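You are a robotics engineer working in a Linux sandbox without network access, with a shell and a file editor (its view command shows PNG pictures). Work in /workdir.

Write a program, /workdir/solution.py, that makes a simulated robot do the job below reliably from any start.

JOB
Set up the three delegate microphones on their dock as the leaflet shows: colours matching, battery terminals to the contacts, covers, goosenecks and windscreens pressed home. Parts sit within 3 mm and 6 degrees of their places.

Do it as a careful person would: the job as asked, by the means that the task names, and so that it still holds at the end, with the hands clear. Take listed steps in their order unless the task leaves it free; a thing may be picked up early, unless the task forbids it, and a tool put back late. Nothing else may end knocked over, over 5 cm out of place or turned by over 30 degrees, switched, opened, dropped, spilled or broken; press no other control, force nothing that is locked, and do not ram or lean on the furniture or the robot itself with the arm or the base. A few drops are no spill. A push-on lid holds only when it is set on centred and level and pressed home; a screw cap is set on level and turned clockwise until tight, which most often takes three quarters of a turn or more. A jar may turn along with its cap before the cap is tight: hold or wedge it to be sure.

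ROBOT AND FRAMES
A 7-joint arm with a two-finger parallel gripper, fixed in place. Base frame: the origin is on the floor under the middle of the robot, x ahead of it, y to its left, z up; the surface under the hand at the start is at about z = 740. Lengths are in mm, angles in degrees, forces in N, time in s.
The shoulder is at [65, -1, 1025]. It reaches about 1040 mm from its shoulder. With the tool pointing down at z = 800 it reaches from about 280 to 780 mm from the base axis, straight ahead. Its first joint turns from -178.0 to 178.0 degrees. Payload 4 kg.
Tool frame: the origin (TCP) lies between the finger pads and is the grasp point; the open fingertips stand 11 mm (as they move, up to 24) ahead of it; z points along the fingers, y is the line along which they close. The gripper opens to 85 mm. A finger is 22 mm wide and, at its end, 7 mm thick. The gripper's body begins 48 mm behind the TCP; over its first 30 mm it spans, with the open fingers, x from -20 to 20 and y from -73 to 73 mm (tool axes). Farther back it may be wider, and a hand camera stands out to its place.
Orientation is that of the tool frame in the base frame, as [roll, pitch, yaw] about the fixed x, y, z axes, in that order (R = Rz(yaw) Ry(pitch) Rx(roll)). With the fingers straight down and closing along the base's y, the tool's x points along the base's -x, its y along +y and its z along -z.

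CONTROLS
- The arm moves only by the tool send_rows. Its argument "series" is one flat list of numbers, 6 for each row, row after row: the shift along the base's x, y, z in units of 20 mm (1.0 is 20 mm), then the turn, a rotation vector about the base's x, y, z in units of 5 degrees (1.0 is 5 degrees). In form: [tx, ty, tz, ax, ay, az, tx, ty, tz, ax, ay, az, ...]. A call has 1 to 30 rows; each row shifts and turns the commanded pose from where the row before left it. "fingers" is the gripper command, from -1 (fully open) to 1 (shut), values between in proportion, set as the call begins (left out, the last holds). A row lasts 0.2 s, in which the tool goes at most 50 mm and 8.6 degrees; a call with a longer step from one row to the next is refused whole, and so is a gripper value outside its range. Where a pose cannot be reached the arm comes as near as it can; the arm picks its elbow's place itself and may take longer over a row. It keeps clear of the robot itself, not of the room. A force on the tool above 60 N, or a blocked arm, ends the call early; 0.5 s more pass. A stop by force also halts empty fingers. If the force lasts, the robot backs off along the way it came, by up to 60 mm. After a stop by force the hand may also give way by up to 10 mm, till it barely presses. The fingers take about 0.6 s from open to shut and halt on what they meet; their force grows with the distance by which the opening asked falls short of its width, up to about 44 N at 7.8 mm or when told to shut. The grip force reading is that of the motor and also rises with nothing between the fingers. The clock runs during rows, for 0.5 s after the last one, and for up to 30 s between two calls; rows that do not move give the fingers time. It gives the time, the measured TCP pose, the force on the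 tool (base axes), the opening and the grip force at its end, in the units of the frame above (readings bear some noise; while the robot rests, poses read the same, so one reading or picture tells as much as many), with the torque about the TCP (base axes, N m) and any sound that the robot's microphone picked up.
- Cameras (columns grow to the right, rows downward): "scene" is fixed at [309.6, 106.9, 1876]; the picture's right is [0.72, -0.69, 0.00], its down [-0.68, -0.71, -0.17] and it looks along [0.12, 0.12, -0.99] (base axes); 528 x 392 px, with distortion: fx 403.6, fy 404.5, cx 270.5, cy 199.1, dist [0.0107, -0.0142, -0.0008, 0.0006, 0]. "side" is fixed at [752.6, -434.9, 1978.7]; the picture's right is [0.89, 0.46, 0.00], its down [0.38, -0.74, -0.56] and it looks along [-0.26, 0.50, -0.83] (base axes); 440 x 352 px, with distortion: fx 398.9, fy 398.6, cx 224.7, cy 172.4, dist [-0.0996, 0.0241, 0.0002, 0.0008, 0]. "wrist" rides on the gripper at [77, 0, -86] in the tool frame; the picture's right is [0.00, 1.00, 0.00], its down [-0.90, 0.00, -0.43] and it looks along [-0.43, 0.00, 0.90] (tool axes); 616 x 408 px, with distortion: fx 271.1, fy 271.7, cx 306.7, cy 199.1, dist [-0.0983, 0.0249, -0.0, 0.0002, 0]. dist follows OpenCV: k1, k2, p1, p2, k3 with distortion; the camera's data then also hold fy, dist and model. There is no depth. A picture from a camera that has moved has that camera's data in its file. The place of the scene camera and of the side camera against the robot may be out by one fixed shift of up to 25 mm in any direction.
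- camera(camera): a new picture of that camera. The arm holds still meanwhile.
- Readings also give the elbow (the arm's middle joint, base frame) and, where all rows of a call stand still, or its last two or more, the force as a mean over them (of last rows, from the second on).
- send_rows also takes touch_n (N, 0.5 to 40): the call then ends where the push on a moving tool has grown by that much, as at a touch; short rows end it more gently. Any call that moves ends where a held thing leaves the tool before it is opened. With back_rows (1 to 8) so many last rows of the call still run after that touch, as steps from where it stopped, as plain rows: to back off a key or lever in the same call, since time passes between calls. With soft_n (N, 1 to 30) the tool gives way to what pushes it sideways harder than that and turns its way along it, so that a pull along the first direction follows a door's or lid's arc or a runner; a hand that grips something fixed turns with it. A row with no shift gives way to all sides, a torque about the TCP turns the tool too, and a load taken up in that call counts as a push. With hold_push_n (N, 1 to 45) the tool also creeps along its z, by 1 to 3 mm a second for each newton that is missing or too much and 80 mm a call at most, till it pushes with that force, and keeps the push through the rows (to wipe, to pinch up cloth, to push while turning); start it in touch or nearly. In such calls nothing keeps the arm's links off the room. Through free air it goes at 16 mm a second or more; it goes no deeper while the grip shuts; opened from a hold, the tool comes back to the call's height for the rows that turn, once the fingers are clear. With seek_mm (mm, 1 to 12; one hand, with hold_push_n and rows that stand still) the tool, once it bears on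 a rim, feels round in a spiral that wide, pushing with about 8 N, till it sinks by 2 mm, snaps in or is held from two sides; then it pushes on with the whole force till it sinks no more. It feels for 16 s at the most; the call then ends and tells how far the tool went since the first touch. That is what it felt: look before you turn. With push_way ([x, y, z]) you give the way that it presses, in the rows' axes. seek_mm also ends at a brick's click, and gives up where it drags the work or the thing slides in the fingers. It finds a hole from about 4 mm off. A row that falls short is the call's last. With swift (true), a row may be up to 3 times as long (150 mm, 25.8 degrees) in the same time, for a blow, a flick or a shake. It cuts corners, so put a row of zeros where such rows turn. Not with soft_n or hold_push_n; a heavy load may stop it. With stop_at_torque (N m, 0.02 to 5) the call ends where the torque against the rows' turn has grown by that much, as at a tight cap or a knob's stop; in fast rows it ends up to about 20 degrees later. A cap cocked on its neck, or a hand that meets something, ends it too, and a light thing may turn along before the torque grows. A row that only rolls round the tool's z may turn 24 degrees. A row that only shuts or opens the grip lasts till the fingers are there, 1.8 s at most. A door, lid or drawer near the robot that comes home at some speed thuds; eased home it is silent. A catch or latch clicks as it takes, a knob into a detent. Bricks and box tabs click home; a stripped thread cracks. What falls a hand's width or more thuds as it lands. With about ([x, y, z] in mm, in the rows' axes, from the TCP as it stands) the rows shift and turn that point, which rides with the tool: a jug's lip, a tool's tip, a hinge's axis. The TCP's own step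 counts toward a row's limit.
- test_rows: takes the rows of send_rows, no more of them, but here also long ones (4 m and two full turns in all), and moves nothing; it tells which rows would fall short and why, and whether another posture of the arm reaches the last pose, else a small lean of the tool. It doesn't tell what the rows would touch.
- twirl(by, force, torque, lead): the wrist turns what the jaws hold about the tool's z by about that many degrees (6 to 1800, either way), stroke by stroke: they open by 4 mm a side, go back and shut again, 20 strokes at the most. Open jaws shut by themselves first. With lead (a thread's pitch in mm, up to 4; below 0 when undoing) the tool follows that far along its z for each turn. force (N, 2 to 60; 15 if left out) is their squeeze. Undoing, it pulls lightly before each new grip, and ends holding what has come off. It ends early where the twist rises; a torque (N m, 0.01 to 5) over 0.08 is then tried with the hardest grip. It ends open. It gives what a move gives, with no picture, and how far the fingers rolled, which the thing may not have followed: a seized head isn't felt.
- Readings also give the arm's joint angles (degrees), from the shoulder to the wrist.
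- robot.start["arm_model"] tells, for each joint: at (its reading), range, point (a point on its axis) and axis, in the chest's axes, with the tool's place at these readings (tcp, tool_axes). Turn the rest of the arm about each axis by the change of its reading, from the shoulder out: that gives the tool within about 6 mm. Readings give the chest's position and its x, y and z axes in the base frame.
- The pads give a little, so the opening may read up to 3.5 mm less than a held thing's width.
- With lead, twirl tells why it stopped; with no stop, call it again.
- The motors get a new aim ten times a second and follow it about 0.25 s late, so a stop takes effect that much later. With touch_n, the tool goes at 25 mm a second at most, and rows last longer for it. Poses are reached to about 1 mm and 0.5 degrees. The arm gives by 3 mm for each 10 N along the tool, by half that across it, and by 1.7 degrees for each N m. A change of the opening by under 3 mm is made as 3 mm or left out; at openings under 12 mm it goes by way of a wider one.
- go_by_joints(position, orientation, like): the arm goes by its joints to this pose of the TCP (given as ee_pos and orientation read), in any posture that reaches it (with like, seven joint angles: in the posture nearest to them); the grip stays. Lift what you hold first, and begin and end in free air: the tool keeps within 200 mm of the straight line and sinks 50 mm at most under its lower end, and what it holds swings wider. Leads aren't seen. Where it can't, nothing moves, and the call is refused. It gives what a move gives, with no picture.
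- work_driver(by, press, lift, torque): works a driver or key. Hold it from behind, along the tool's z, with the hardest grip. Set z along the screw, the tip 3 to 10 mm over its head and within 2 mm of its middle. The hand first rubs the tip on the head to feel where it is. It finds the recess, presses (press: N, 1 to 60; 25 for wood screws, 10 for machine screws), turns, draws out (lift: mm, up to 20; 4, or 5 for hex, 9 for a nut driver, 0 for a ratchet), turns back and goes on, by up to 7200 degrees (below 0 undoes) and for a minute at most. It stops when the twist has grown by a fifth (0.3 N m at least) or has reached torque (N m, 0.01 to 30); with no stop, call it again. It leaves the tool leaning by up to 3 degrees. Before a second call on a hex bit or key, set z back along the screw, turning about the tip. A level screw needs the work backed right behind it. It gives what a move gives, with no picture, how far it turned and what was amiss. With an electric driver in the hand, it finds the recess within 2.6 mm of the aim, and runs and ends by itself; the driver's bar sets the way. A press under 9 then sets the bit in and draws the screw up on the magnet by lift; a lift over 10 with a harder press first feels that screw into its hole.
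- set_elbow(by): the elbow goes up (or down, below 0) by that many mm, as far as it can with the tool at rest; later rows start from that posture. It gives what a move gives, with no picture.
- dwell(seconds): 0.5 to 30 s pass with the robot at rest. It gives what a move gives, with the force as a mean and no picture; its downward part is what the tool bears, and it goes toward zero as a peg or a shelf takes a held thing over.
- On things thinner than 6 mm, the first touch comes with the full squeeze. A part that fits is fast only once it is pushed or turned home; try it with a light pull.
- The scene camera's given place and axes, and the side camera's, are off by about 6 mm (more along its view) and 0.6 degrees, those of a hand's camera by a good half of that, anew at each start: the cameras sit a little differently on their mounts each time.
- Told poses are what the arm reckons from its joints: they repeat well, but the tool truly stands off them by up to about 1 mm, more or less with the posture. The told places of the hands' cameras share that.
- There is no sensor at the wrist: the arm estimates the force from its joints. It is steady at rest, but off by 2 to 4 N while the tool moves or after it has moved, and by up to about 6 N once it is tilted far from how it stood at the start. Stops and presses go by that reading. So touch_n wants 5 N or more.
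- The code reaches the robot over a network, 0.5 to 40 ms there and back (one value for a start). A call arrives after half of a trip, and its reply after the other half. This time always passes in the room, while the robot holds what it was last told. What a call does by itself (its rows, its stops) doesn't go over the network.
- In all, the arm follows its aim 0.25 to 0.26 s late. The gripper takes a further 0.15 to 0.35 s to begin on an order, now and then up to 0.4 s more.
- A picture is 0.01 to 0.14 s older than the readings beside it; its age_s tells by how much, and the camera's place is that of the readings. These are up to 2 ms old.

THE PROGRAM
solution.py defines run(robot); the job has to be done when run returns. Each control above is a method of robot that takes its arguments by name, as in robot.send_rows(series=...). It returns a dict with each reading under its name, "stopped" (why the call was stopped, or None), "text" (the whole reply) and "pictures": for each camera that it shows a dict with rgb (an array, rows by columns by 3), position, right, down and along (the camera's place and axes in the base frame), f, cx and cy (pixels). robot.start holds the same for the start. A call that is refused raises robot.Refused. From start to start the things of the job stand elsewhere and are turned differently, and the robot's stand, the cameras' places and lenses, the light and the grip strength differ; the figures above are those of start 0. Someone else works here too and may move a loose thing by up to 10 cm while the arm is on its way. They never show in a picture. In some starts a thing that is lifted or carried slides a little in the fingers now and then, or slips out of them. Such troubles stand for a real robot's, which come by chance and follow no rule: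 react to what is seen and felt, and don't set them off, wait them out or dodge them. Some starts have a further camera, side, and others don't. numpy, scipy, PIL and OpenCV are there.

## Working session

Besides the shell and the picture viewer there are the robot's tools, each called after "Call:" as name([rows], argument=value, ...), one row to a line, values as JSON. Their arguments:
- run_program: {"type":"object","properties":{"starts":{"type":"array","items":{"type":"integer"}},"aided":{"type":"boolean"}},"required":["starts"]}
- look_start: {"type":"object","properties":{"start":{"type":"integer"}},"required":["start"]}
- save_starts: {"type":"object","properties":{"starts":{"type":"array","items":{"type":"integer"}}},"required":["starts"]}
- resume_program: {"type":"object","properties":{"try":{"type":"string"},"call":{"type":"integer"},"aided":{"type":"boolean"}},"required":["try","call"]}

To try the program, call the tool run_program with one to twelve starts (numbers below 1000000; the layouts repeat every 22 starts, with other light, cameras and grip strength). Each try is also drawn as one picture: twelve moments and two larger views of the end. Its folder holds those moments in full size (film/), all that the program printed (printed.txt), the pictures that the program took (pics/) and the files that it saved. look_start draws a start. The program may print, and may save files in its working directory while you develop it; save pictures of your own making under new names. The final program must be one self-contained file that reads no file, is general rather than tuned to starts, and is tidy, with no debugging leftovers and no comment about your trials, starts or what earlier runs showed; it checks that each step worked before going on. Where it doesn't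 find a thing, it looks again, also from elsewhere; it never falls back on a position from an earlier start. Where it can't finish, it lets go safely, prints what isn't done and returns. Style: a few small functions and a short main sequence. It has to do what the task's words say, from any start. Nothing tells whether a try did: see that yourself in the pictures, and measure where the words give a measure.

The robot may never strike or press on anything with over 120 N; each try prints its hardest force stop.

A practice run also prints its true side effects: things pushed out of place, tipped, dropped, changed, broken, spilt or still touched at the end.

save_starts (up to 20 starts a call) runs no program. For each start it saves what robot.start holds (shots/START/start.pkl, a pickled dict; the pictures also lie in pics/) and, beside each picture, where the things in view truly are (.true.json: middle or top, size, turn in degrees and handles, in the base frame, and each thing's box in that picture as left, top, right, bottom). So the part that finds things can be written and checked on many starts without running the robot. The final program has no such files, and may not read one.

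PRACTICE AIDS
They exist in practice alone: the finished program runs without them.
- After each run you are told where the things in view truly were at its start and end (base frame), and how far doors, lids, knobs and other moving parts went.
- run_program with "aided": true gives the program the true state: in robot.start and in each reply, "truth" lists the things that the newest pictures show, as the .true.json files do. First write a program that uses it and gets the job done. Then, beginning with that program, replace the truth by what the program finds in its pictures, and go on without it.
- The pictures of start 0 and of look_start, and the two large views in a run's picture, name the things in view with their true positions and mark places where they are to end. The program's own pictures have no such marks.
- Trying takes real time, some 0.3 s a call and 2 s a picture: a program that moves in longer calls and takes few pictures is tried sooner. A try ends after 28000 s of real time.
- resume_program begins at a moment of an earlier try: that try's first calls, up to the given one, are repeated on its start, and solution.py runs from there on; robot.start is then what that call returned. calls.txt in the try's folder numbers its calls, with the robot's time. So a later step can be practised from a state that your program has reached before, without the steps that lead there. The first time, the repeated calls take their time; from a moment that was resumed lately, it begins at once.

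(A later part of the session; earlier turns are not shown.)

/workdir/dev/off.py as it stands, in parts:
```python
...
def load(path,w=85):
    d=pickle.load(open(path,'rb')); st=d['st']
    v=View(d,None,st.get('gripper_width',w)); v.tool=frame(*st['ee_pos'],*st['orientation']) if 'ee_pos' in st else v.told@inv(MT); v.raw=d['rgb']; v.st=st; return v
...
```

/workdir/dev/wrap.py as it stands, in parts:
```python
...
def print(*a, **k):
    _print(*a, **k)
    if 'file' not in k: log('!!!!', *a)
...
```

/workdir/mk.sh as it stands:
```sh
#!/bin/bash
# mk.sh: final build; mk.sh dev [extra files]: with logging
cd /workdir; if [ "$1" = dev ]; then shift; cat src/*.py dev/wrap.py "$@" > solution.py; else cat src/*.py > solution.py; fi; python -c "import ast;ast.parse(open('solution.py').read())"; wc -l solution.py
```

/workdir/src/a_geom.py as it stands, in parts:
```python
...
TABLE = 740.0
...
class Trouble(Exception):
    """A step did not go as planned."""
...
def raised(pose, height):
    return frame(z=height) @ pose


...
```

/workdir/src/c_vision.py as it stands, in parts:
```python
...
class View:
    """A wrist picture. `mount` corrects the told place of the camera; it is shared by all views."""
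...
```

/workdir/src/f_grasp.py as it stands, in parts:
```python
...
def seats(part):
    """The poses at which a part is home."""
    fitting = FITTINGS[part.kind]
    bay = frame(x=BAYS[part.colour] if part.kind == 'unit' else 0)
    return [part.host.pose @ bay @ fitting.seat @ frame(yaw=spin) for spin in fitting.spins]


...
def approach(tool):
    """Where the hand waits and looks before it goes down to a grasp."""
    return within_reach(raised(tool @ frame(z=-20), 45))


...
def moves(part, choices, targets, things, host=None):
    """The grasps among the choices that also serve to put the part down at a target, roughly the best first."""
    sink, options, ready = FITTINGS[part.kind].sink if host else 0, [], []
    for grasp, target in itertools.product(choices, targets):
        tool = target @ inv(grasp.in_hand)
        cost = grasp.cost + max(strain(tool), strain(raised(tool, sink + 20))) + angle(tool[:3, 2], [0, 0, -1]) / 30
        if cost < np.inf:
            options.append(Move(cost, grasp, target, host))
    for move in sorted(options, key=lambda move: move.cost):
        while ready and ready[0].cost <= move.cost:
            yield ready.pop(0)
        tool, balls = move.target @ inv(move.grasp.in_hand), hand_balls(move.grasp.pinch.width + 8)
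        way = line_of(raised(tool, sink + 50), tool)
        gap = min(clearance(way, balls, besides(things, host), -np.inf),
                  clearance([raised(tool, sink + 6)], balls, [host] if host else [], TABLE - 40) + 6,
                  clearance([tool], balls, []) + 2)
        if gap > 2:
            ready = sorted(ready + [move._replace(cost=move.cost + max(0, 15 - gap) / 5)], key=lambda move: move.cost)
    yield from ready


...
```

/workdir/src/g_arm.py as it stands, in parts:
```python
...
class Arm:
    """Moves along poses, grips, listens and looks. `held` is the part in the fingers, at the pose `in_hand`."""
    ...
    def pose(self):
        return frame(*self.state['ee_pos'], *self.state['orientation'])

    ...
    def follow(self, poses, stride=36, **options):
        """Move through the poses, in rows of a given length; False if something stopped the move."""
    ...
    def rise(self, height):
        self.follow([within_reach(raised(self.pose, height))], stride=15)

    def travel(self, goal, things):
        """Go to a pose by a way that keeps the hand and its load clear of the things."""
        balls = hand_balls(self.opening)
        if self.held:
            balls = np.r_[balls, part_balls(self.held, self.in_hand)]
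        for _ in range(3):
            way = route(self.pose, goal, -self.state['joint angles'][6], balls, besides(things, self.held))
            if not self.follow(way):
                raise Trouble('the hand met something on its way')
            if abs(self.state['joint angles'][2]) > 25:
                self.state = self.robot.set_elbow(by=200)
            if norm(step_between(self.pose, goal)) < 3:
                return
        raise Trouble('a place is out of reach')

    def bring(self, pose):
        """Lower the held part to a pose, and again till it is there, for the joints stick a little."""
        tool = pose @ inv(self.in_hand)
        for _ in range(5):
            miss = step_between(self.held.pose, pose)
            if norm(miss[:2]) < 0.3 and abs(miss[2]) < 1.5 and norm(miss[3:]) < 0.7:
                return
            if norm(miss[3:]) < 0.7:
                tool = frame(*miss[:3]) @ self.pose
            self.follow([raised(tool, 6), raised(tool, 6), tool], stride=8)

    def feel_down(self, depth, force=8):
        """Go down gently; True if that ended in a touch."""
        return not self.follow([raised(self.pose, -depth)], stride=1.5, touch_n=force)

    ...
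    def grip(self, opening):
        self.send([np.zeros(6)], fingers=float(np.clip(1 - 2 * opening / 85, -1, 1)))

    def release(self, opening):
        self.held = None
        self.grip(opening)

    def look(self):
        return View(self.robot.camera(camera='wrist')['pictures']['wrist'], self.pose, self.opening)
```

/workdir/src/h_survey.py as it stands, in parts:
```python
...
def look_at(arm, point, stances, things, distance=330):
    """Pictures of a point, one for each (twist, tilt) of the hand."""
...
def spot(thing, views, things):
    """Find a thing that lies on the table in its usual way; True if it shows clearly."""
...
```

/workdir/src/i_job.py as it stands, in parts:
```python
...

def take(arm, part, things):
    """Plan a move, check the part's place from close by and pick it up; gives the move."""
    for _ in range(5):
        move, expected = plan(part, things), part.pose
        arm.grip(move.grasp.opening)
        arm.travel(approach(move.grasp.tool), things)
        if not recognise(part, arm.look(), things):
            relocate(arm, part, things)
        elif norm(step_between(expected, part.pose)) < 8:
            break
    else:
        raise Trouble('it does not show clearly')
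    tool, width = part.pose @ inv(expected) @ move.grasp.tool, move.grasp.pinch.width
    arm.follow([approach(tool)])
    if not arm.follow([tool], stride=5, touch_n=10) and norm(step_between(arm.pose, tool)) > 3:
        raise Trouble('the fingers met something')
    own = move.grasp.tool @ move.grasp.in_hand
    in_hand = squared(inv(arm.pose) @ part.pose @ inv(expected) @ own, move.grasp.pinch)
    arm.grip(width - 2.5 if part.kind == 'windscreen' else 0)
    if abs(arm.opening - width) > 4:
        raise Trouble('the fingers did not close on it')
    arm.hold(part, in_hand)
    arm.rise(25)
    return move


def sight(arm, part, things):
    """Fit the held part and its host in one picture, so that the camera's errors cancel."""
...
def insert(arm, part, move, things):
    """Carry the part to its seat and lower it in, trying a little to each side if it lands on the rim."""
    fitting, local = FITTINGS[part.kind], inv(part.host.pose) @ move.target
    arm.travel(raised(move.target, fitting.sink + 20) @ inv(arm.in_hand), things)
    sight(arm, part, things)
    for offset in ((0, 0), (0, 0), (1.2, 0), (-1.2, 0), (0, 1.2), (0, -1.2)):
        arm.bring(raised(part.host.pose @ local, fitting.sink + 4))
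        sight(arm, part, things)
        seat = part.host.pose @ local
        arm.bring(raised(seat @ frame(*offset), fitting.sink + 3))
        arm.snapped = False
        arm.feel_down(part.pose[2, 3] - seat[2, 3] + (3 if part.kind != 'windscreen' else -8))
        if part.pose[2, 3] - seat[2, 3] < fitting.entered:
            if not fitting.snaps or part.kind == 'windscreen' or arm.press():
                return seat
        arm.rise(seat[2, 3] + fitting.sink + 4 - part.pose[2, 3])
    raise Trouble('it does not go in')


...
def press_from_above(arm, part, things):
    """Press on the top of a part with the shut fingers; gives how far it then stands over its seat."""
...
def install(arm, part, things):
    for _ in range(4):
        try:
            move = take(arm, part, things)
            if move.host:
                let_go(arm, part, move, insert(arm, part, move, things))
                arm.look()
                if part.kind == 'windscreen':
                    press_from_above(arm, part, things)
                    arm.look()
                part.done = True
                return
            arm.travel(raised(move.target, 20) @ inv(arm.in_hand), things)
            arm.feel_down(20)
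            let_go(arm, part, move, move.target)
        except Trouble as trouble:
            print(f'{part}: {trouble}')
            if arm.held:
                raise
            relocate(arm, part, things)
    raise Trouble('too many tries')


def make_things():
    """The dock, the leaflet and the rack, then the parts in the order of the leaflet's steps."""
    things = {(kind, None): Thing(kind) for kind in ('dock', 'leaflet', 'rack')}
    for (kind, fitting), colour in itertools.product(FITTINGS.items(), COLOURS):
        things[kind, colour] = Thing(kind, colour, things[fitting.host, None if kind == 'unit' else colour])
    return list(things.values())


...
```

View /workdir/v/a.png

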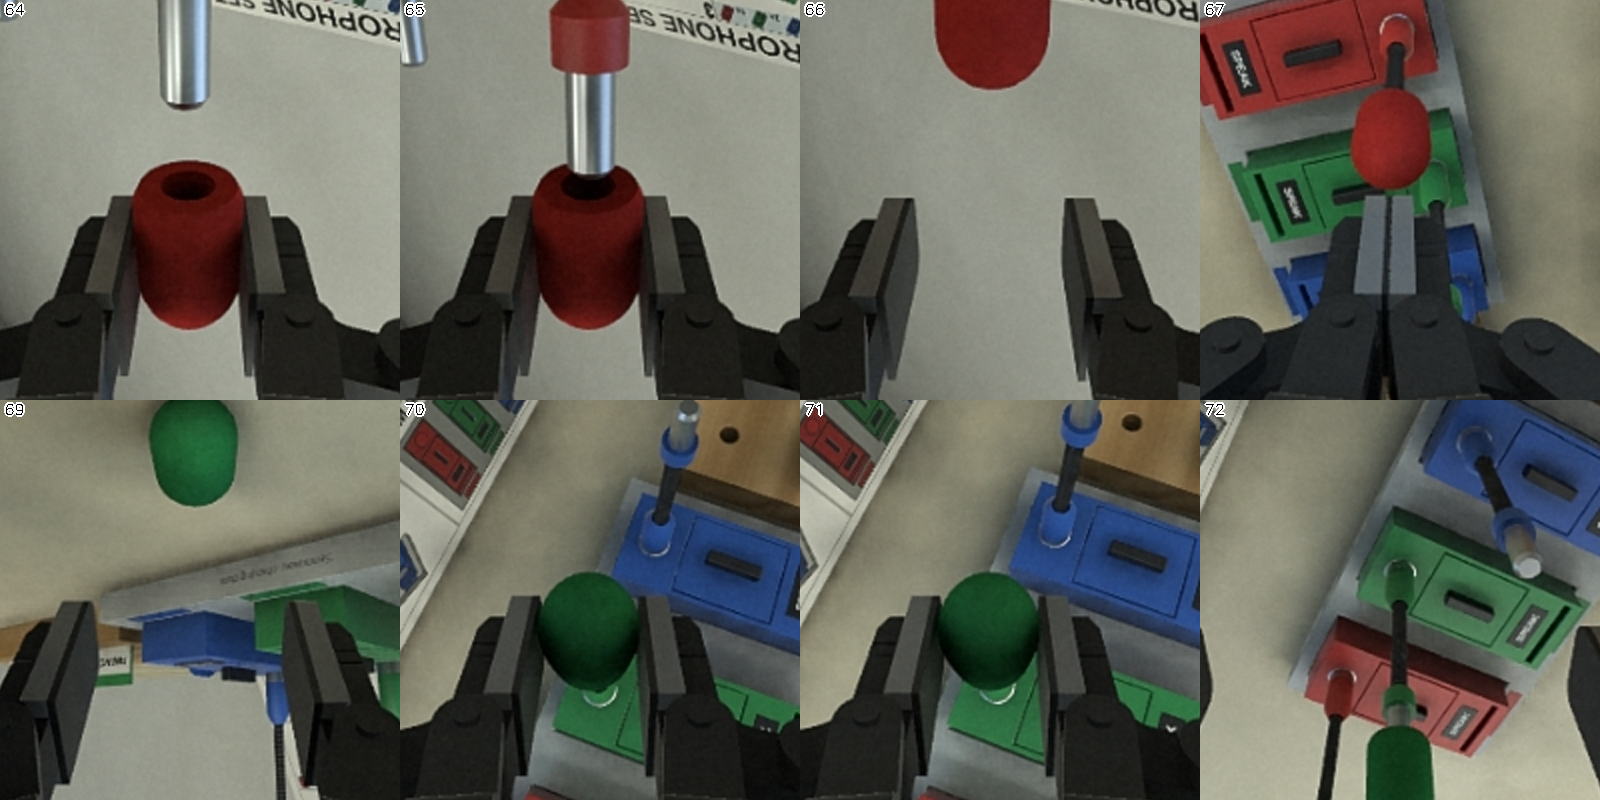

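```bash
cd /workdir; cat > dev/state.py <<'E'
# state.py run view : code that restores the belief at a logged view
import sys,glob,pickle,numpy as np
run,n=sys.argv[1],int(sys.argv[2]); f=glob.glob(f'/workdir/runs/{run}*/')[0]
d=pickle.load(open(f+f'v{n:03d}.pkl','rb'))
first=next(x for x in (pickle.load(open(p,'rb')) for p in sorted(glob.glob(f+'v*.pkl'))) if all(t[2] is not None for t in x['things']))
r=lambda p: None if p is None else np.round(p,5).tolist()
print('\n\ndef restore(robot):\n    arm, things = Arm(robot), make_things()')
print('    View.mount = np.array(%r)'%r(d['mount']))
print('    for t, (pose, done, at) in zip(things, %r):'%[(r(t[2]),t[3],r(u[2][:3,3])) for t,u in zip(d['things'],first['things'])])
print('        t.pose, t.done, t.found_at = pose and np.array(pose), done, np.array(at)')
print('    return arm, things, {(t.kind, t.colour): t for t in things}')
E
python dev/state.py 011 71 > /tmp/st.py; cat > /tmp/x.py <<'E'
def _run(robot):
    arm, things, T = restore(robot)
    part = T['windscreen', 'green']; part.pose = seats(part)[0]
    arm.release(36); arm.follow([raised(arm.pose, 15), approach(arm.pose)], stride=15); arm.look()
    print(press_from_above(arm, part, things)); arm.look()
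    part.done = True
    for part in things:
        if part.host and not part.done: install(arm, part, things)
E
./mk.sh dev /tmp/st.py /tmp/x.py
```

```text
1158 solution.py
```

Call:
resume_program(try="runs/011_start2", call=388, aided=true)

```text
start 2: the program ran to its end; ended at 826 s after 100 calls; force stops 0; side effects: none; picture: runs/012_start2/film.png
truly, at the start (base frame, mm): charging dock middle [505.0, 51.0, 751.0], turned -90.0 degrees; delegate unit middle [539.0, 264.0, 758.0], turned 89.0 degrees; block battery middle [639.0, 95.0, 749.0], turned -16.0 degrees; name plate middle [473.0, -282.0, 778.0], turned -90.0 degrees; delegate unit middle [475.0, 487.0, 758.0], turned 22.0 degrees; block battery middle [377.0, -226.0, 749.0], turned 173.0 degrees; name plate middle [474.0, -146.0, 778.0], turned -90.0 degrees; delegate unit middle [542.0, 351.0, 758.0], turned -91.0 degrees; block battery middle [368.0, 221.0, 749.0], turned 136.0 degrees; name plate middle [473.0, -214.0, 778.0], turned -90.0 degrees; battery cover middle [370.0, 480.0, 747.0], turned -24.0 degrees; gooseneck middle [536.0, -215.0, 837.0], turned 0.0 degrees; foam windscreen middle [640.0, -393.0, 753.0], turned -61.0 degrees; battery cover middle [280.0, 189.0, 747.0], turned 30.0 degrees; gooseneck middle [536.0, -283.0, 837.0], turned 0.0 degrees; foam windscreen middle [291.0, 109.0, 753.0], turned 139.0 degrees
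truly, at the end (base frame, mm): charging dock middle [505.0, 51.0, 751.0], turned -90.0 degrees; delegate unit middle [511.0, 147.0, 772.0], turned -90.0 degrees; block battery middle [512.0, 52.0, 776.0], turned -90.0 degrees; name plate middle [451.0, 148.0, 798.0], turned -90.0 degrees; delegate unit middle [511.0, 51.0, 772.0], turned -90.0 degrees; block battery middle [511.0, -44.0, 776.0], turned -89.0 degrees; name plate middle [450.0, 52.0, 798.0], turned -90.0 degrees; delegate unit middle [510.0, -44.0, 772.0], turned -91.0 degrees; block battery middle [514.0, 146.0, 776.0], turned -90.0 degrees; name plate middle [450.0, -42.0, 798.0], turned -91.0 degrees; battery cover middle [513.0, 147.0, 793.0], turned -90.0 degrees; gooseneck middle [563.0, 146.0, 857.0], turned 40.0 degrees; foam windscreen middle [563.0, 146.0, 934.0], turned 146.0 degrees; battery cover middle [513.0, 51.0, 793.0], turned -90.0 degrees; gooseneck middle [563.0, 51.0, 857.0], turned 2.0 degrees; foam windscreen middle [563.0, 51.0, 934.0], turned 117.0 degrees
0.9328673466222881
```

```bash
cd /workdir; cat runs/012*/log.txt | cut -c1-215 | sed -E 's/ t[0-9.]+ p/ p/' | head -30;  sed -n '/===== windscreen (blue)/,$p' runs/012*/log.txt | grep -v "^  #.*send.* \+$" | cut -c1-200
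```

```text
  #1 send n1 d[0.0, 0.0, 0.0] {'fingers': 0.15294117647058825} p[558.3, 66.0, 963.7][-179.9, -45.7, -70.4] F[-1.6, -1.1, 0.9] w35.6/0.1 q[46, 37, 21, 90, 36, 67, -116]  
  #2 send n6 d[-4.8, 13.5, 59.0] {} p[553.1, 79.6, 1023.0][-179.9, -45.6, -70.3] F[0.4, -3.2, -2.2] w35.6/0.1 q[47, 33, 21, 84, 35, 75, -111]  
  #3 LOOK v1
  #4 send n1 d[0.0, 0.0, 0.0] {'fingers': 1.0} p[553.2, 79.8, 1023.0][-179.9, -45.6, -70.4] F[0.3, -2.6, -2.0] w0.0/30.8 q[47, 33, 21, 84, 35, 75, -111]  
  #5 send n14 d[9.8, -30.3, -17.5] {} p[563.4, 49.7, 1005.0][180.0, -0.3, -54.4] F[-1.7, 0.1, -0.4] w0.0/31.5 q[10, 28, 6, 76, -3, 75, -58]  
  #6 LOOK v2
  #7 send n23 d[0.0, 0.0, -33.0] {'touch_n': 8} p[563.6, 49.5, 976.4][179.9, -0.3, -54.4] F[-1.0, -2.1, 2.2] w0.0/28.4 q[10, 30, 6, 80, -3, 71, -57] stopped in row 23: the force on the tool changed by as much
  #8 send n2 d[0.0, 0.0, 0.0] {} p[563.6, 49.5, 976.4][179.9, -0.3, -54.4] F[-1.1, -1.8, 2.0] w0.0/28.7 q[10, 30, 6, 80, -3, 71, -57]  
  PRESSED True
  #9 send n4 d[0.0, 0.0, 50.0] {} p[563.2, 49.3, 1026.1][180.0, -0.3, -54.4] F[-0.6, -1.3, -0.5] w0.0/31.5 q[10, 28, 7, 74, -3, 79, -58]  
!!!! 0.9328673466222881
  #10 LOOK v3
===== windscreen (blue) call 10 cpu 2
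PLAN windscreen (blue) cost 3.6 direct axis 1 open 46 tool [741.8, -286.7, 768.2, 180.0, -10.0, 0.6] -> [557.2, -58.7, 936.5, -179.0, 79.9, -109.0]
  #11 send n1 d[0.0, 0.0, 0.0] {'fingers': -0.08235294117647052} p[563.3, 49.4, 1026.0][180.0, -0.3, -54.4] F[-0.6, -1.4, -0.2] w46.3/0.0 q[10, 28, 7, 74, -3, 79, -58]  
  #12 send n21 d[175.0, -336.1, -193.1] {} p[737.8, -287.3, 833.2][-180.0, -9.6, 0.4] F[0.8, 0.5, -0.9] w46.3/0.0 q[-26, 65, -5, 37, 1, 69, 25]  
  #13 LOOK v4
  FIT windscreen (blue) sup 1.00 moved [-1.8, 1.2, -0.0, -0.0, -0.0, 0.1] to [761.1, -285.2, 753.1, 174.5, 90.0, -4.8]
  AGREE 1.27
  FIT windscreen (blue) sup 0.56 moved [3.9, 1.3, -0.0, -0.0, -0.0, -0.0] to [729.9, -285.5, 753.1, -15.6, 90.0, -15.0]
  AGREE 0.59
  #14 send n1 d[-1.3, 1.8, -0.3] {} p[736.5, -285.0, 832.6][-179.9, -10.3, 0.9] F[0.2, -0.3, 1.0] w46.3/0.0 q[-26, 64, -6, 39, 0, 67, 25]  
  #15 send n13 d[3.5, -0.5, -64.4] {'touch_n': 10} p[740.5, -284.5, 767.6][179.7, -10.0, 1.0] F[-1.8, -1.3, 1.0] w46.3/0.1 q[-26, 69, -5, 41, 1, 61, 25]  
  #16 send n1 d[0.0, 0.0, 0.0] {'fingers': 0.44705882352941173} p[740.5, -284.6, 768.0][179.7, -10.0, 1.0] F[-1.5, -1.0, 1.5] w23.9/1.2 q[-26, 69, -5, 41, 1, 61, 25]  
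  #17 send n2 d[0.0, 0.0, 25.0] {} p[740.4, -284.5, 793.0][179.7, -10.0, 0.9] F[-2.3, 0.8, -0.7] w23.9/0.3 q[-26, 67, -5, 40, 1, 64, 25]  
  #18 send n30 d[-211.7, 246.4, 174.9] {} p[529.0, -38.9, 967.5][-153.3, 70.5, -76.9] F[-1.6, 1.8, -2.7] w23.9/0.8 q[-47, 49, -12, 93, -55, 84, -29]  
  #19 send n5 d[28.7, -20.2, 12.0] {} p[557.4, -59.5, 979.6][-178.5, 80.0, -108.5] F[-0.5, 1.3, -2.6] w23.9/0.2 q[-49, 53, -12, 90, -61, 88, -38]  
  #20 LOOK v5
  FIT windscreen (blue) sup 0.56 moved [-0.3, 0.6, 0.9, 0.2, -0.1, 0.0] to [562.1, -45.3, 959.9, -0.3, -0.2, 70.0]
  FIT gooseneck (blue) sup 0.73 moved [-0.3, 0.3, 0.1, -0.3, 0.2, -0.0] to [562.4, -44.7, 774.4, -0.4, 0.2, 30.0]
===== windscreen (blue) call 10 cpu 2
PLAN windscreen (blue) cost 3.6 direct axis 1 open 46 tool [741.8, -286.7, 768.2, 180.0, -10.0, 0.6] -> [557.2, -58.7, 936.5, -179.0, 79.9, -109.0]
  #13 LOOK v4
  FIT windscreen (blue) sup 1.00 moved [-1.8, 1.2, -0.0, -0.0, -0.0, 0.1] to [761.1, -285.2, 753.1, 174.5, 90.0, -4.8]
  AGREE 1.27
  FIT windscreen (blue) sup 0.56 moved [3.9, 1.3, -0.0, -0.0, -0.0, -0.0] to [729.9, -285.5, 753.1, -15.6, 90.0, -15.0]
  AGREE 0.59
  #20 LOOK v5
  FIT windscreen (blue) sup 0.56 moved [-0.3, 0.6, 0.9, 0.2, -0.1, 0.0] to [562.1, -45.3, 959.9, -0.3, -0.2, 70.0]
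  FIT gooseneck (blue) sup 0.73 moved [-0.3, 0.3, 0.1, -0.3, 0.2, -0.0] to [562.4, -44.7, 774.4, -0.4, 0.2, 30.0]
  BROUGHT miss [-0.31, -0.06, 0.47, -0.57, 0.41, -0.11]
  #26 LOOK v6
  FIT windscreen (blue) sup 0.58 moved [-0.0, 0.2, 0.1, 0.1, -0.0, 0.0] to [562.8, -43.3, 943.0, -0.3, -0.3, 70.1]
  FIT gooseneck (blue) sup 0.84 moved [-0.2, 0.1, 0.1, -0.0, 0.1, -0.0] to [562.3, -44.5, 774.5, -0.4, 0.3, 30.0]
  BROUGHT miss [0.27, 0.07, -0.31, 0.18, -0.15, -0.08]
  FELT windscreen (blue) False off seat [-0.5, 0.0, 6.8]
  #32 LOOK v7
  #35 LOOK v8
  #36 send n23 d[0.0, 0.0, -33.0] {'touch_n': 8} t729.4 p[563.0, -43.6, 976.5][-179.7, -0.2, -65.0] F[-1.3, -0.6, 6.3] w0.0/31.7 q[-6, 30, -2, 80, 1, 70, -61]  snap
  PRESSED True
  #39 LOOK v9
===== plate (red) call 39 cpu 3
PLAN plate (red) cost 1.3 direct axis 1 open 23 tool [474.5, -283.8, 800.1, -180.0, 0.0, -90.5] -> [451.8, 145.6, 819.1, -180.0, -0.1, -89.8]
  #42 LOOK v10
  FIT plate (red) sup 0.96 moved [-0.9, 0.2, -0.0, -0.0, -0.0, -0.0] to [473.5, -283.7, 756.0, 0.0, -0.0, -90.5]
  AGREE 1.19
  #49 LOOK v11
  FIT plate (red) sup 0.71 moved [0.5, 0.2, 0.0, -0.1, -0.1, -0.0] to [452.2, 146.0, 808.6, -0.0, -0.2, -90.0]
  FIT unit (red) sup 0.84 moved [0.3, 1.0, 0.4, 0.0, 0.1, -0.4] to [512.4, 146.6, 753.2, -0.0, -0.1, -90.2]
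  BROUGHT miss [-0.27, -0.03, 0.3, 0.07, 0.0, -0.2]
  #52 LOOK v12
  FIT plate (red) sup 0.64 moved [-0.2, -0.4, -0.1, -0.1, -0.0, -0.1] to [452.3, 146.5, 792.5, 0.0, -0.2, -90.1]
  FIT unit (red) sup 0.84 moved [-0.1, -0.2, 0.1, -0.0, 0.1, 0.0] to [512.3, 146.4, 753.3, -0.1, -0.1, -90.2]
  BROUGHT miss [-0.19, 0.17, -0.4, 0.1, 0.1, -0.06]
  FELT plate (red) False off seat [0.4, -0.1, 0.2]
  #56 LOOK v13
===== plate (green) call 56 cpu 4
PLAN plate (green) cost 1.2 direct axis 1 open 23 tool [475.5, -147.8, 800.0, -180.0, 0.0, -90.5] -> [451.5, 49.7, 818.8, -179.9, 0.0, -90.0]
  #59 LOOK v14
  FIT plate (green) sup 0.92 moved [-0.7, 0.2, 0.0, -0.0, -0.0, -0.3] to [474.9, -147.7, 755.9, 0.0, -0.0, -90.8]
  AGREE 1.10
  #65 LOOK v15
  FIT plate (green) sup 0.72 moved [0.6, 0.5, 0.1, -0.3, -0.1, -0.0] to [451.6, 50.5, 808.6, -0.1, -0.3, -90.5]
  FIT unit (green) sup 0.86 moved [0.9, 0.9, 0.3, -0.0, -0.0, -0.0] to [512.6, 50.6, 752.9, 0.1, -0.0, -90.0]
  BROUGHT miss [0.52, 0.17, -0.38, 0.24, -0.3, 0.48]
  #71 LOOK v16
  FIT plate (green) sup 0.55 moved [-0.0, -0.2, -0.1, -0.1, -0.0, -0.1] to [451.8, 50.3, 792.8, -0.2, -0.3, -90.6]
  FIT unit (green) sup 0.82 moved [0.2, 0.0, 0.1, 0.1, -0.0, -0.0] to [512.8, 50.6, 752.9, 0.1, 0.0, -90.1]
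  BROUGHT miss [0.61, -0.13, 0.12, -0.14, 0.01, 0.03]
  FELT plate (green) True off seat [-0.9, -0.0, 0.9]
  #80 LOOK v17
===== plate (blue) call 80 cpu 5
PLAN plate (blue) cost 1.1 direct axis 1 open 23 tool [475.0, -215.8, 800.1, -180.0, 0.0, -90.5] -> [450.4, -44.9, 819.4, -179.9, -0.1, -90.0]
  #83 LOOK v18
  FIT plate (blue) sup 0.94 moved [-0.6, 0.4, 0.0, 0.0, 0.0, -0.2] to [474.4, -215.4, 755.9, 0.0, -0.0, -90.6]
  AGREE 1.16
  #89 LOOK v19
  FIT plate (blue) sup 0.80 moved [0.1, -0.2, -0.1, 0.1, -0.1, -0.1] to [450.6, -45.0, 808.8, 0.3, -0.0, -89.7]
  FIT unit (blue) sup 0.83 moved [0.5, 0.3, -0.5, 0.0, 0.1, -0.7] to [511.3, -44.7, 752.7, 0.0, -0.1, -90.7]
  BROUGHT miss [0.23, 0.14, 0.41, -0.11, 0.02, 0.01]
  #91 LOOK v20
  FIT plate (blue) sup 0.59 moved [0.1, 0.2, 0.0, -0.2, -0.0, -0.1] to [451.0, -43.9, 792.0, 0.1, -0.2, -90.7]
  FIT unit (blue) sup 0.81 moved [-0.4, 0.4, 0.2, -0.0, 0.1, -0.0] to [510.9, -44.3, 752.9, -0.0, -0.1, -90.7]
  BROUGHT miss [-0.28, 0.36, 0.12, 0.1, 0.11, 0.05]
  FELT plate (blue) True off seat [-0.0, 0.1, 0.7]
  #100 LOOK v21
```

```bash
cd /workdir; ls -l --time-style=full-iso runs/011_start2 | awk '{print $7,$9}' | sed -n '1,12p;18p;30p;45p;60p;70p;80p;95p'; ls -l --time-style=full-iso runs/012_start2 | awk '{print $7,$9}' | head -32 | tr '\n' ' '; echo; for d in runs/007_start{0,1,2,3,10} runs/008_start{11,12,21}; do ls -l --time-style=full-iso $d | awk '{print $7,$9}' | egrep "solution|x_s0.pkl|x_c2.pkl|film.png" | tr '\n' ' '; echo; done; uptime
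```

```text
 
00:00:00.000000000 calls.txt
07:55:17.942639891 end.pkl
07:55:44.553867672 film
00:00:00.000000000 film.png
07:55:17.937866550 log.txt
07:55:15.809348826 pics
07:55:17.937866550 printed.txt
07:33:37.374410993 solution.py
07:33:50.528658612 v001.pkl
07:33:55.485739187 v002.pkl
07:33:59.705139725 v003.pkl
07:34:55.052595503 v009.pkl
07:38:44.062724474 v021.pkl
07:41:45.834611697 v036.pkl
07:46:58.376648354 v051.pkl
07:50:30.533628861 v061.pkl
07:53:09.089549339 v071.pkl
07:55:10.077531686 v086.pkl
  00:00:00.000000000 calls.txt 08:27:34.518762658 end.pkl 08:28:16.341949995 film 00:00:00.000000000 film.png 08:27:34.438861851 log.txt 08:27:34.408063028 pics 08:21:26.061932690 printed.txt 07:57:22.237109694 solution.py 08:21:01.065511038 v001.pkl 08:21:07.902336188 v002.pkl 08:21:27.088289381 v003.pkl 08:21:34.750704812 v004.pkl 08:22:01.524365792 v005.pkl 08:22:16.794342914 v006.pkl 08:22:42.555969070 v007.pkl 08:22:51.821936308 v008.pkl 08:23:10.621876824 v009.pkl 08:23:17.529937392 v010.pkl 08:23:43.511174638 v011.pkl 08:23:50.592080883 v012.pkl 08:24:17.141867093 v013.pkl 08:24:26.529665627 v014.pkl 08:24:54.346126543 v015.pkl 08:25:13.732472330 v016.pkl 08:26:01.020947983 v017.pkl 08:26:12.837102014 v018.pkl 08:26:37.579203721 v019.pkl 08:26:45.304459987 v020.pkl 08:27:34.438861851 v021.pkl 
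00:00:00.000000000 film.png 06:27:29.549857896 solution.py 06:28:11.629646113 x_c2.pkl 06:27:35.638895651 x_s0.pkl 
00:00:00.000000000 film.png 06:27:51.546606439 solution.py 06:28:31.597420766 x_c2.pkl 06:27:57.937301260 x_s0.pkl 
00:00:00.000000000 film.png 06:27:30.181711728 solution.py 06:28:15.281646267 x_c2.pkl 06:27:40.909609861 x_s0.pkl 
00:00:00.000000000 film.png 06:27:11.777985805 solution.py 06:27:55.556510737 x_c2.pkl 06:27:17.974940207 x_s0.pkl 
00:00:00.000000000 film.png 06:27:12.064262789 solution.py 06:27:58.710401203 x_c2.pkl 06:27:21.802825235 x_s0.pkl 
00:00:00.000000000 film.png 06:29:16.690849949 solution.py 06:30:01.429691169 x_c2.pkl 06:29:25.372632039 x_s0.pkl 
00:00:00.000000000 film.png 06:29:16.231336580 solution.py 06:30:01.603373103 x_c2.pkl 06:29:25.539806368 x_s0.pkl 
00:00:00.000000000 film.png 06:29:35.090362550 solution.py 06:30:16.457940968 x_c2.pkl 06:29:41.464443699 x_s0.pkl 
 08:28:41 up  2:25,  0 users,  load average: 0.00, 0.02, 0.00
```

```bash
cd /workdir; python - <<'E'
p='src/f_grasp.py'; s=open(p).read()
s=s.replace('''        if cost < np.inf:
            options.append(''','''        if host and part.kind == 'windscreen' and tool[2, 0] > 0:
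            cost += 4  # from above, the windscreen would hide the microphone from the camera
        if cost < np.inf:
            options.append(''')
open(p,'w').write(s)
p='src/g_arm.py'; s=open(p).read()
s=s.replace("[2]) > 25:","[2]) > 35:").replace("norm(miss[:2]) < 0.3 and","norm(miss[:2]) < 0.35 and")
open(p,'w').write(s)
p='src/i_job.py'; s=open(p).read()
s=s.replace('''    arm.grip(width - 2.5 if part.kind == 'windscreen' else 0)
    if abs(arm.opening - width) > 4:''','''    arm.grip(width - SQUEEZE[part.colour] if part.kind == 'windscreen' else 0)
    if abs(arm.opening - width) > (10 if part.kind == 'windscreen' else 4):''')
s=s.replace('''def take(''','''SQUEEZE = {'red': 2.5, 'green': 4.5, 'blue': 7}


def take(''')
s=s.replace('''        arm.bring(raised(part.host.pose @ local, fitting.sink + 4))
''','''        arm.follow([raised(part.host.pose @ local, fitting.sink + 5) @ inv(arm.in_hand)], stride=8)
''')
s=s.replace('''        arm.feel_down(part.pose[2, 3] - seat[2, 3] + (3 if part.kind != 'windscreen' else -8))
''','''        if part.kind == 'windscreen':
            try:
                arm.feel_down(11)
                sight(arm, part, things)
                arm.feel_down(8)
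                sight(arm, part, things)
            except Trouble as trouble:
                print(part, trouble)
                arm.look()
            return seat
        arm.feel_down(part.pose[2, 3] - seat[2, 3] + 3)
''')
s=s.replace('''            print(f'{part}: {trouble}')
            if arm.held:''','''            print(f'{part}: {trouble}')
            arm.look()
            if arm.held:''')
open(p,'w').write(s)
E
cat > /tmp/x.py <<'E'
_install = install
def install(arm, part, things):
    if part.host.host and not part.host.done: return
    try: _install(arm, part, things)
    except Trouble as e:
        print('FAILED', part, e); arm.release(min(85, arm.opening + 10)); arm.rise(60)
def relocate(arm, part, things):
    last, part.pose = part.centre, None
    arm.rise(60); arm.grip(85)
    views = look_at(arm, np.r_[last[:2], TABLE], [(70, 0), (-70, 0)], things)
    if not spot(part, views, things): raise Trouble('nowhere')
E
./mk.sh dev /tmp/x.py
```

```text
1169 solution.py
```

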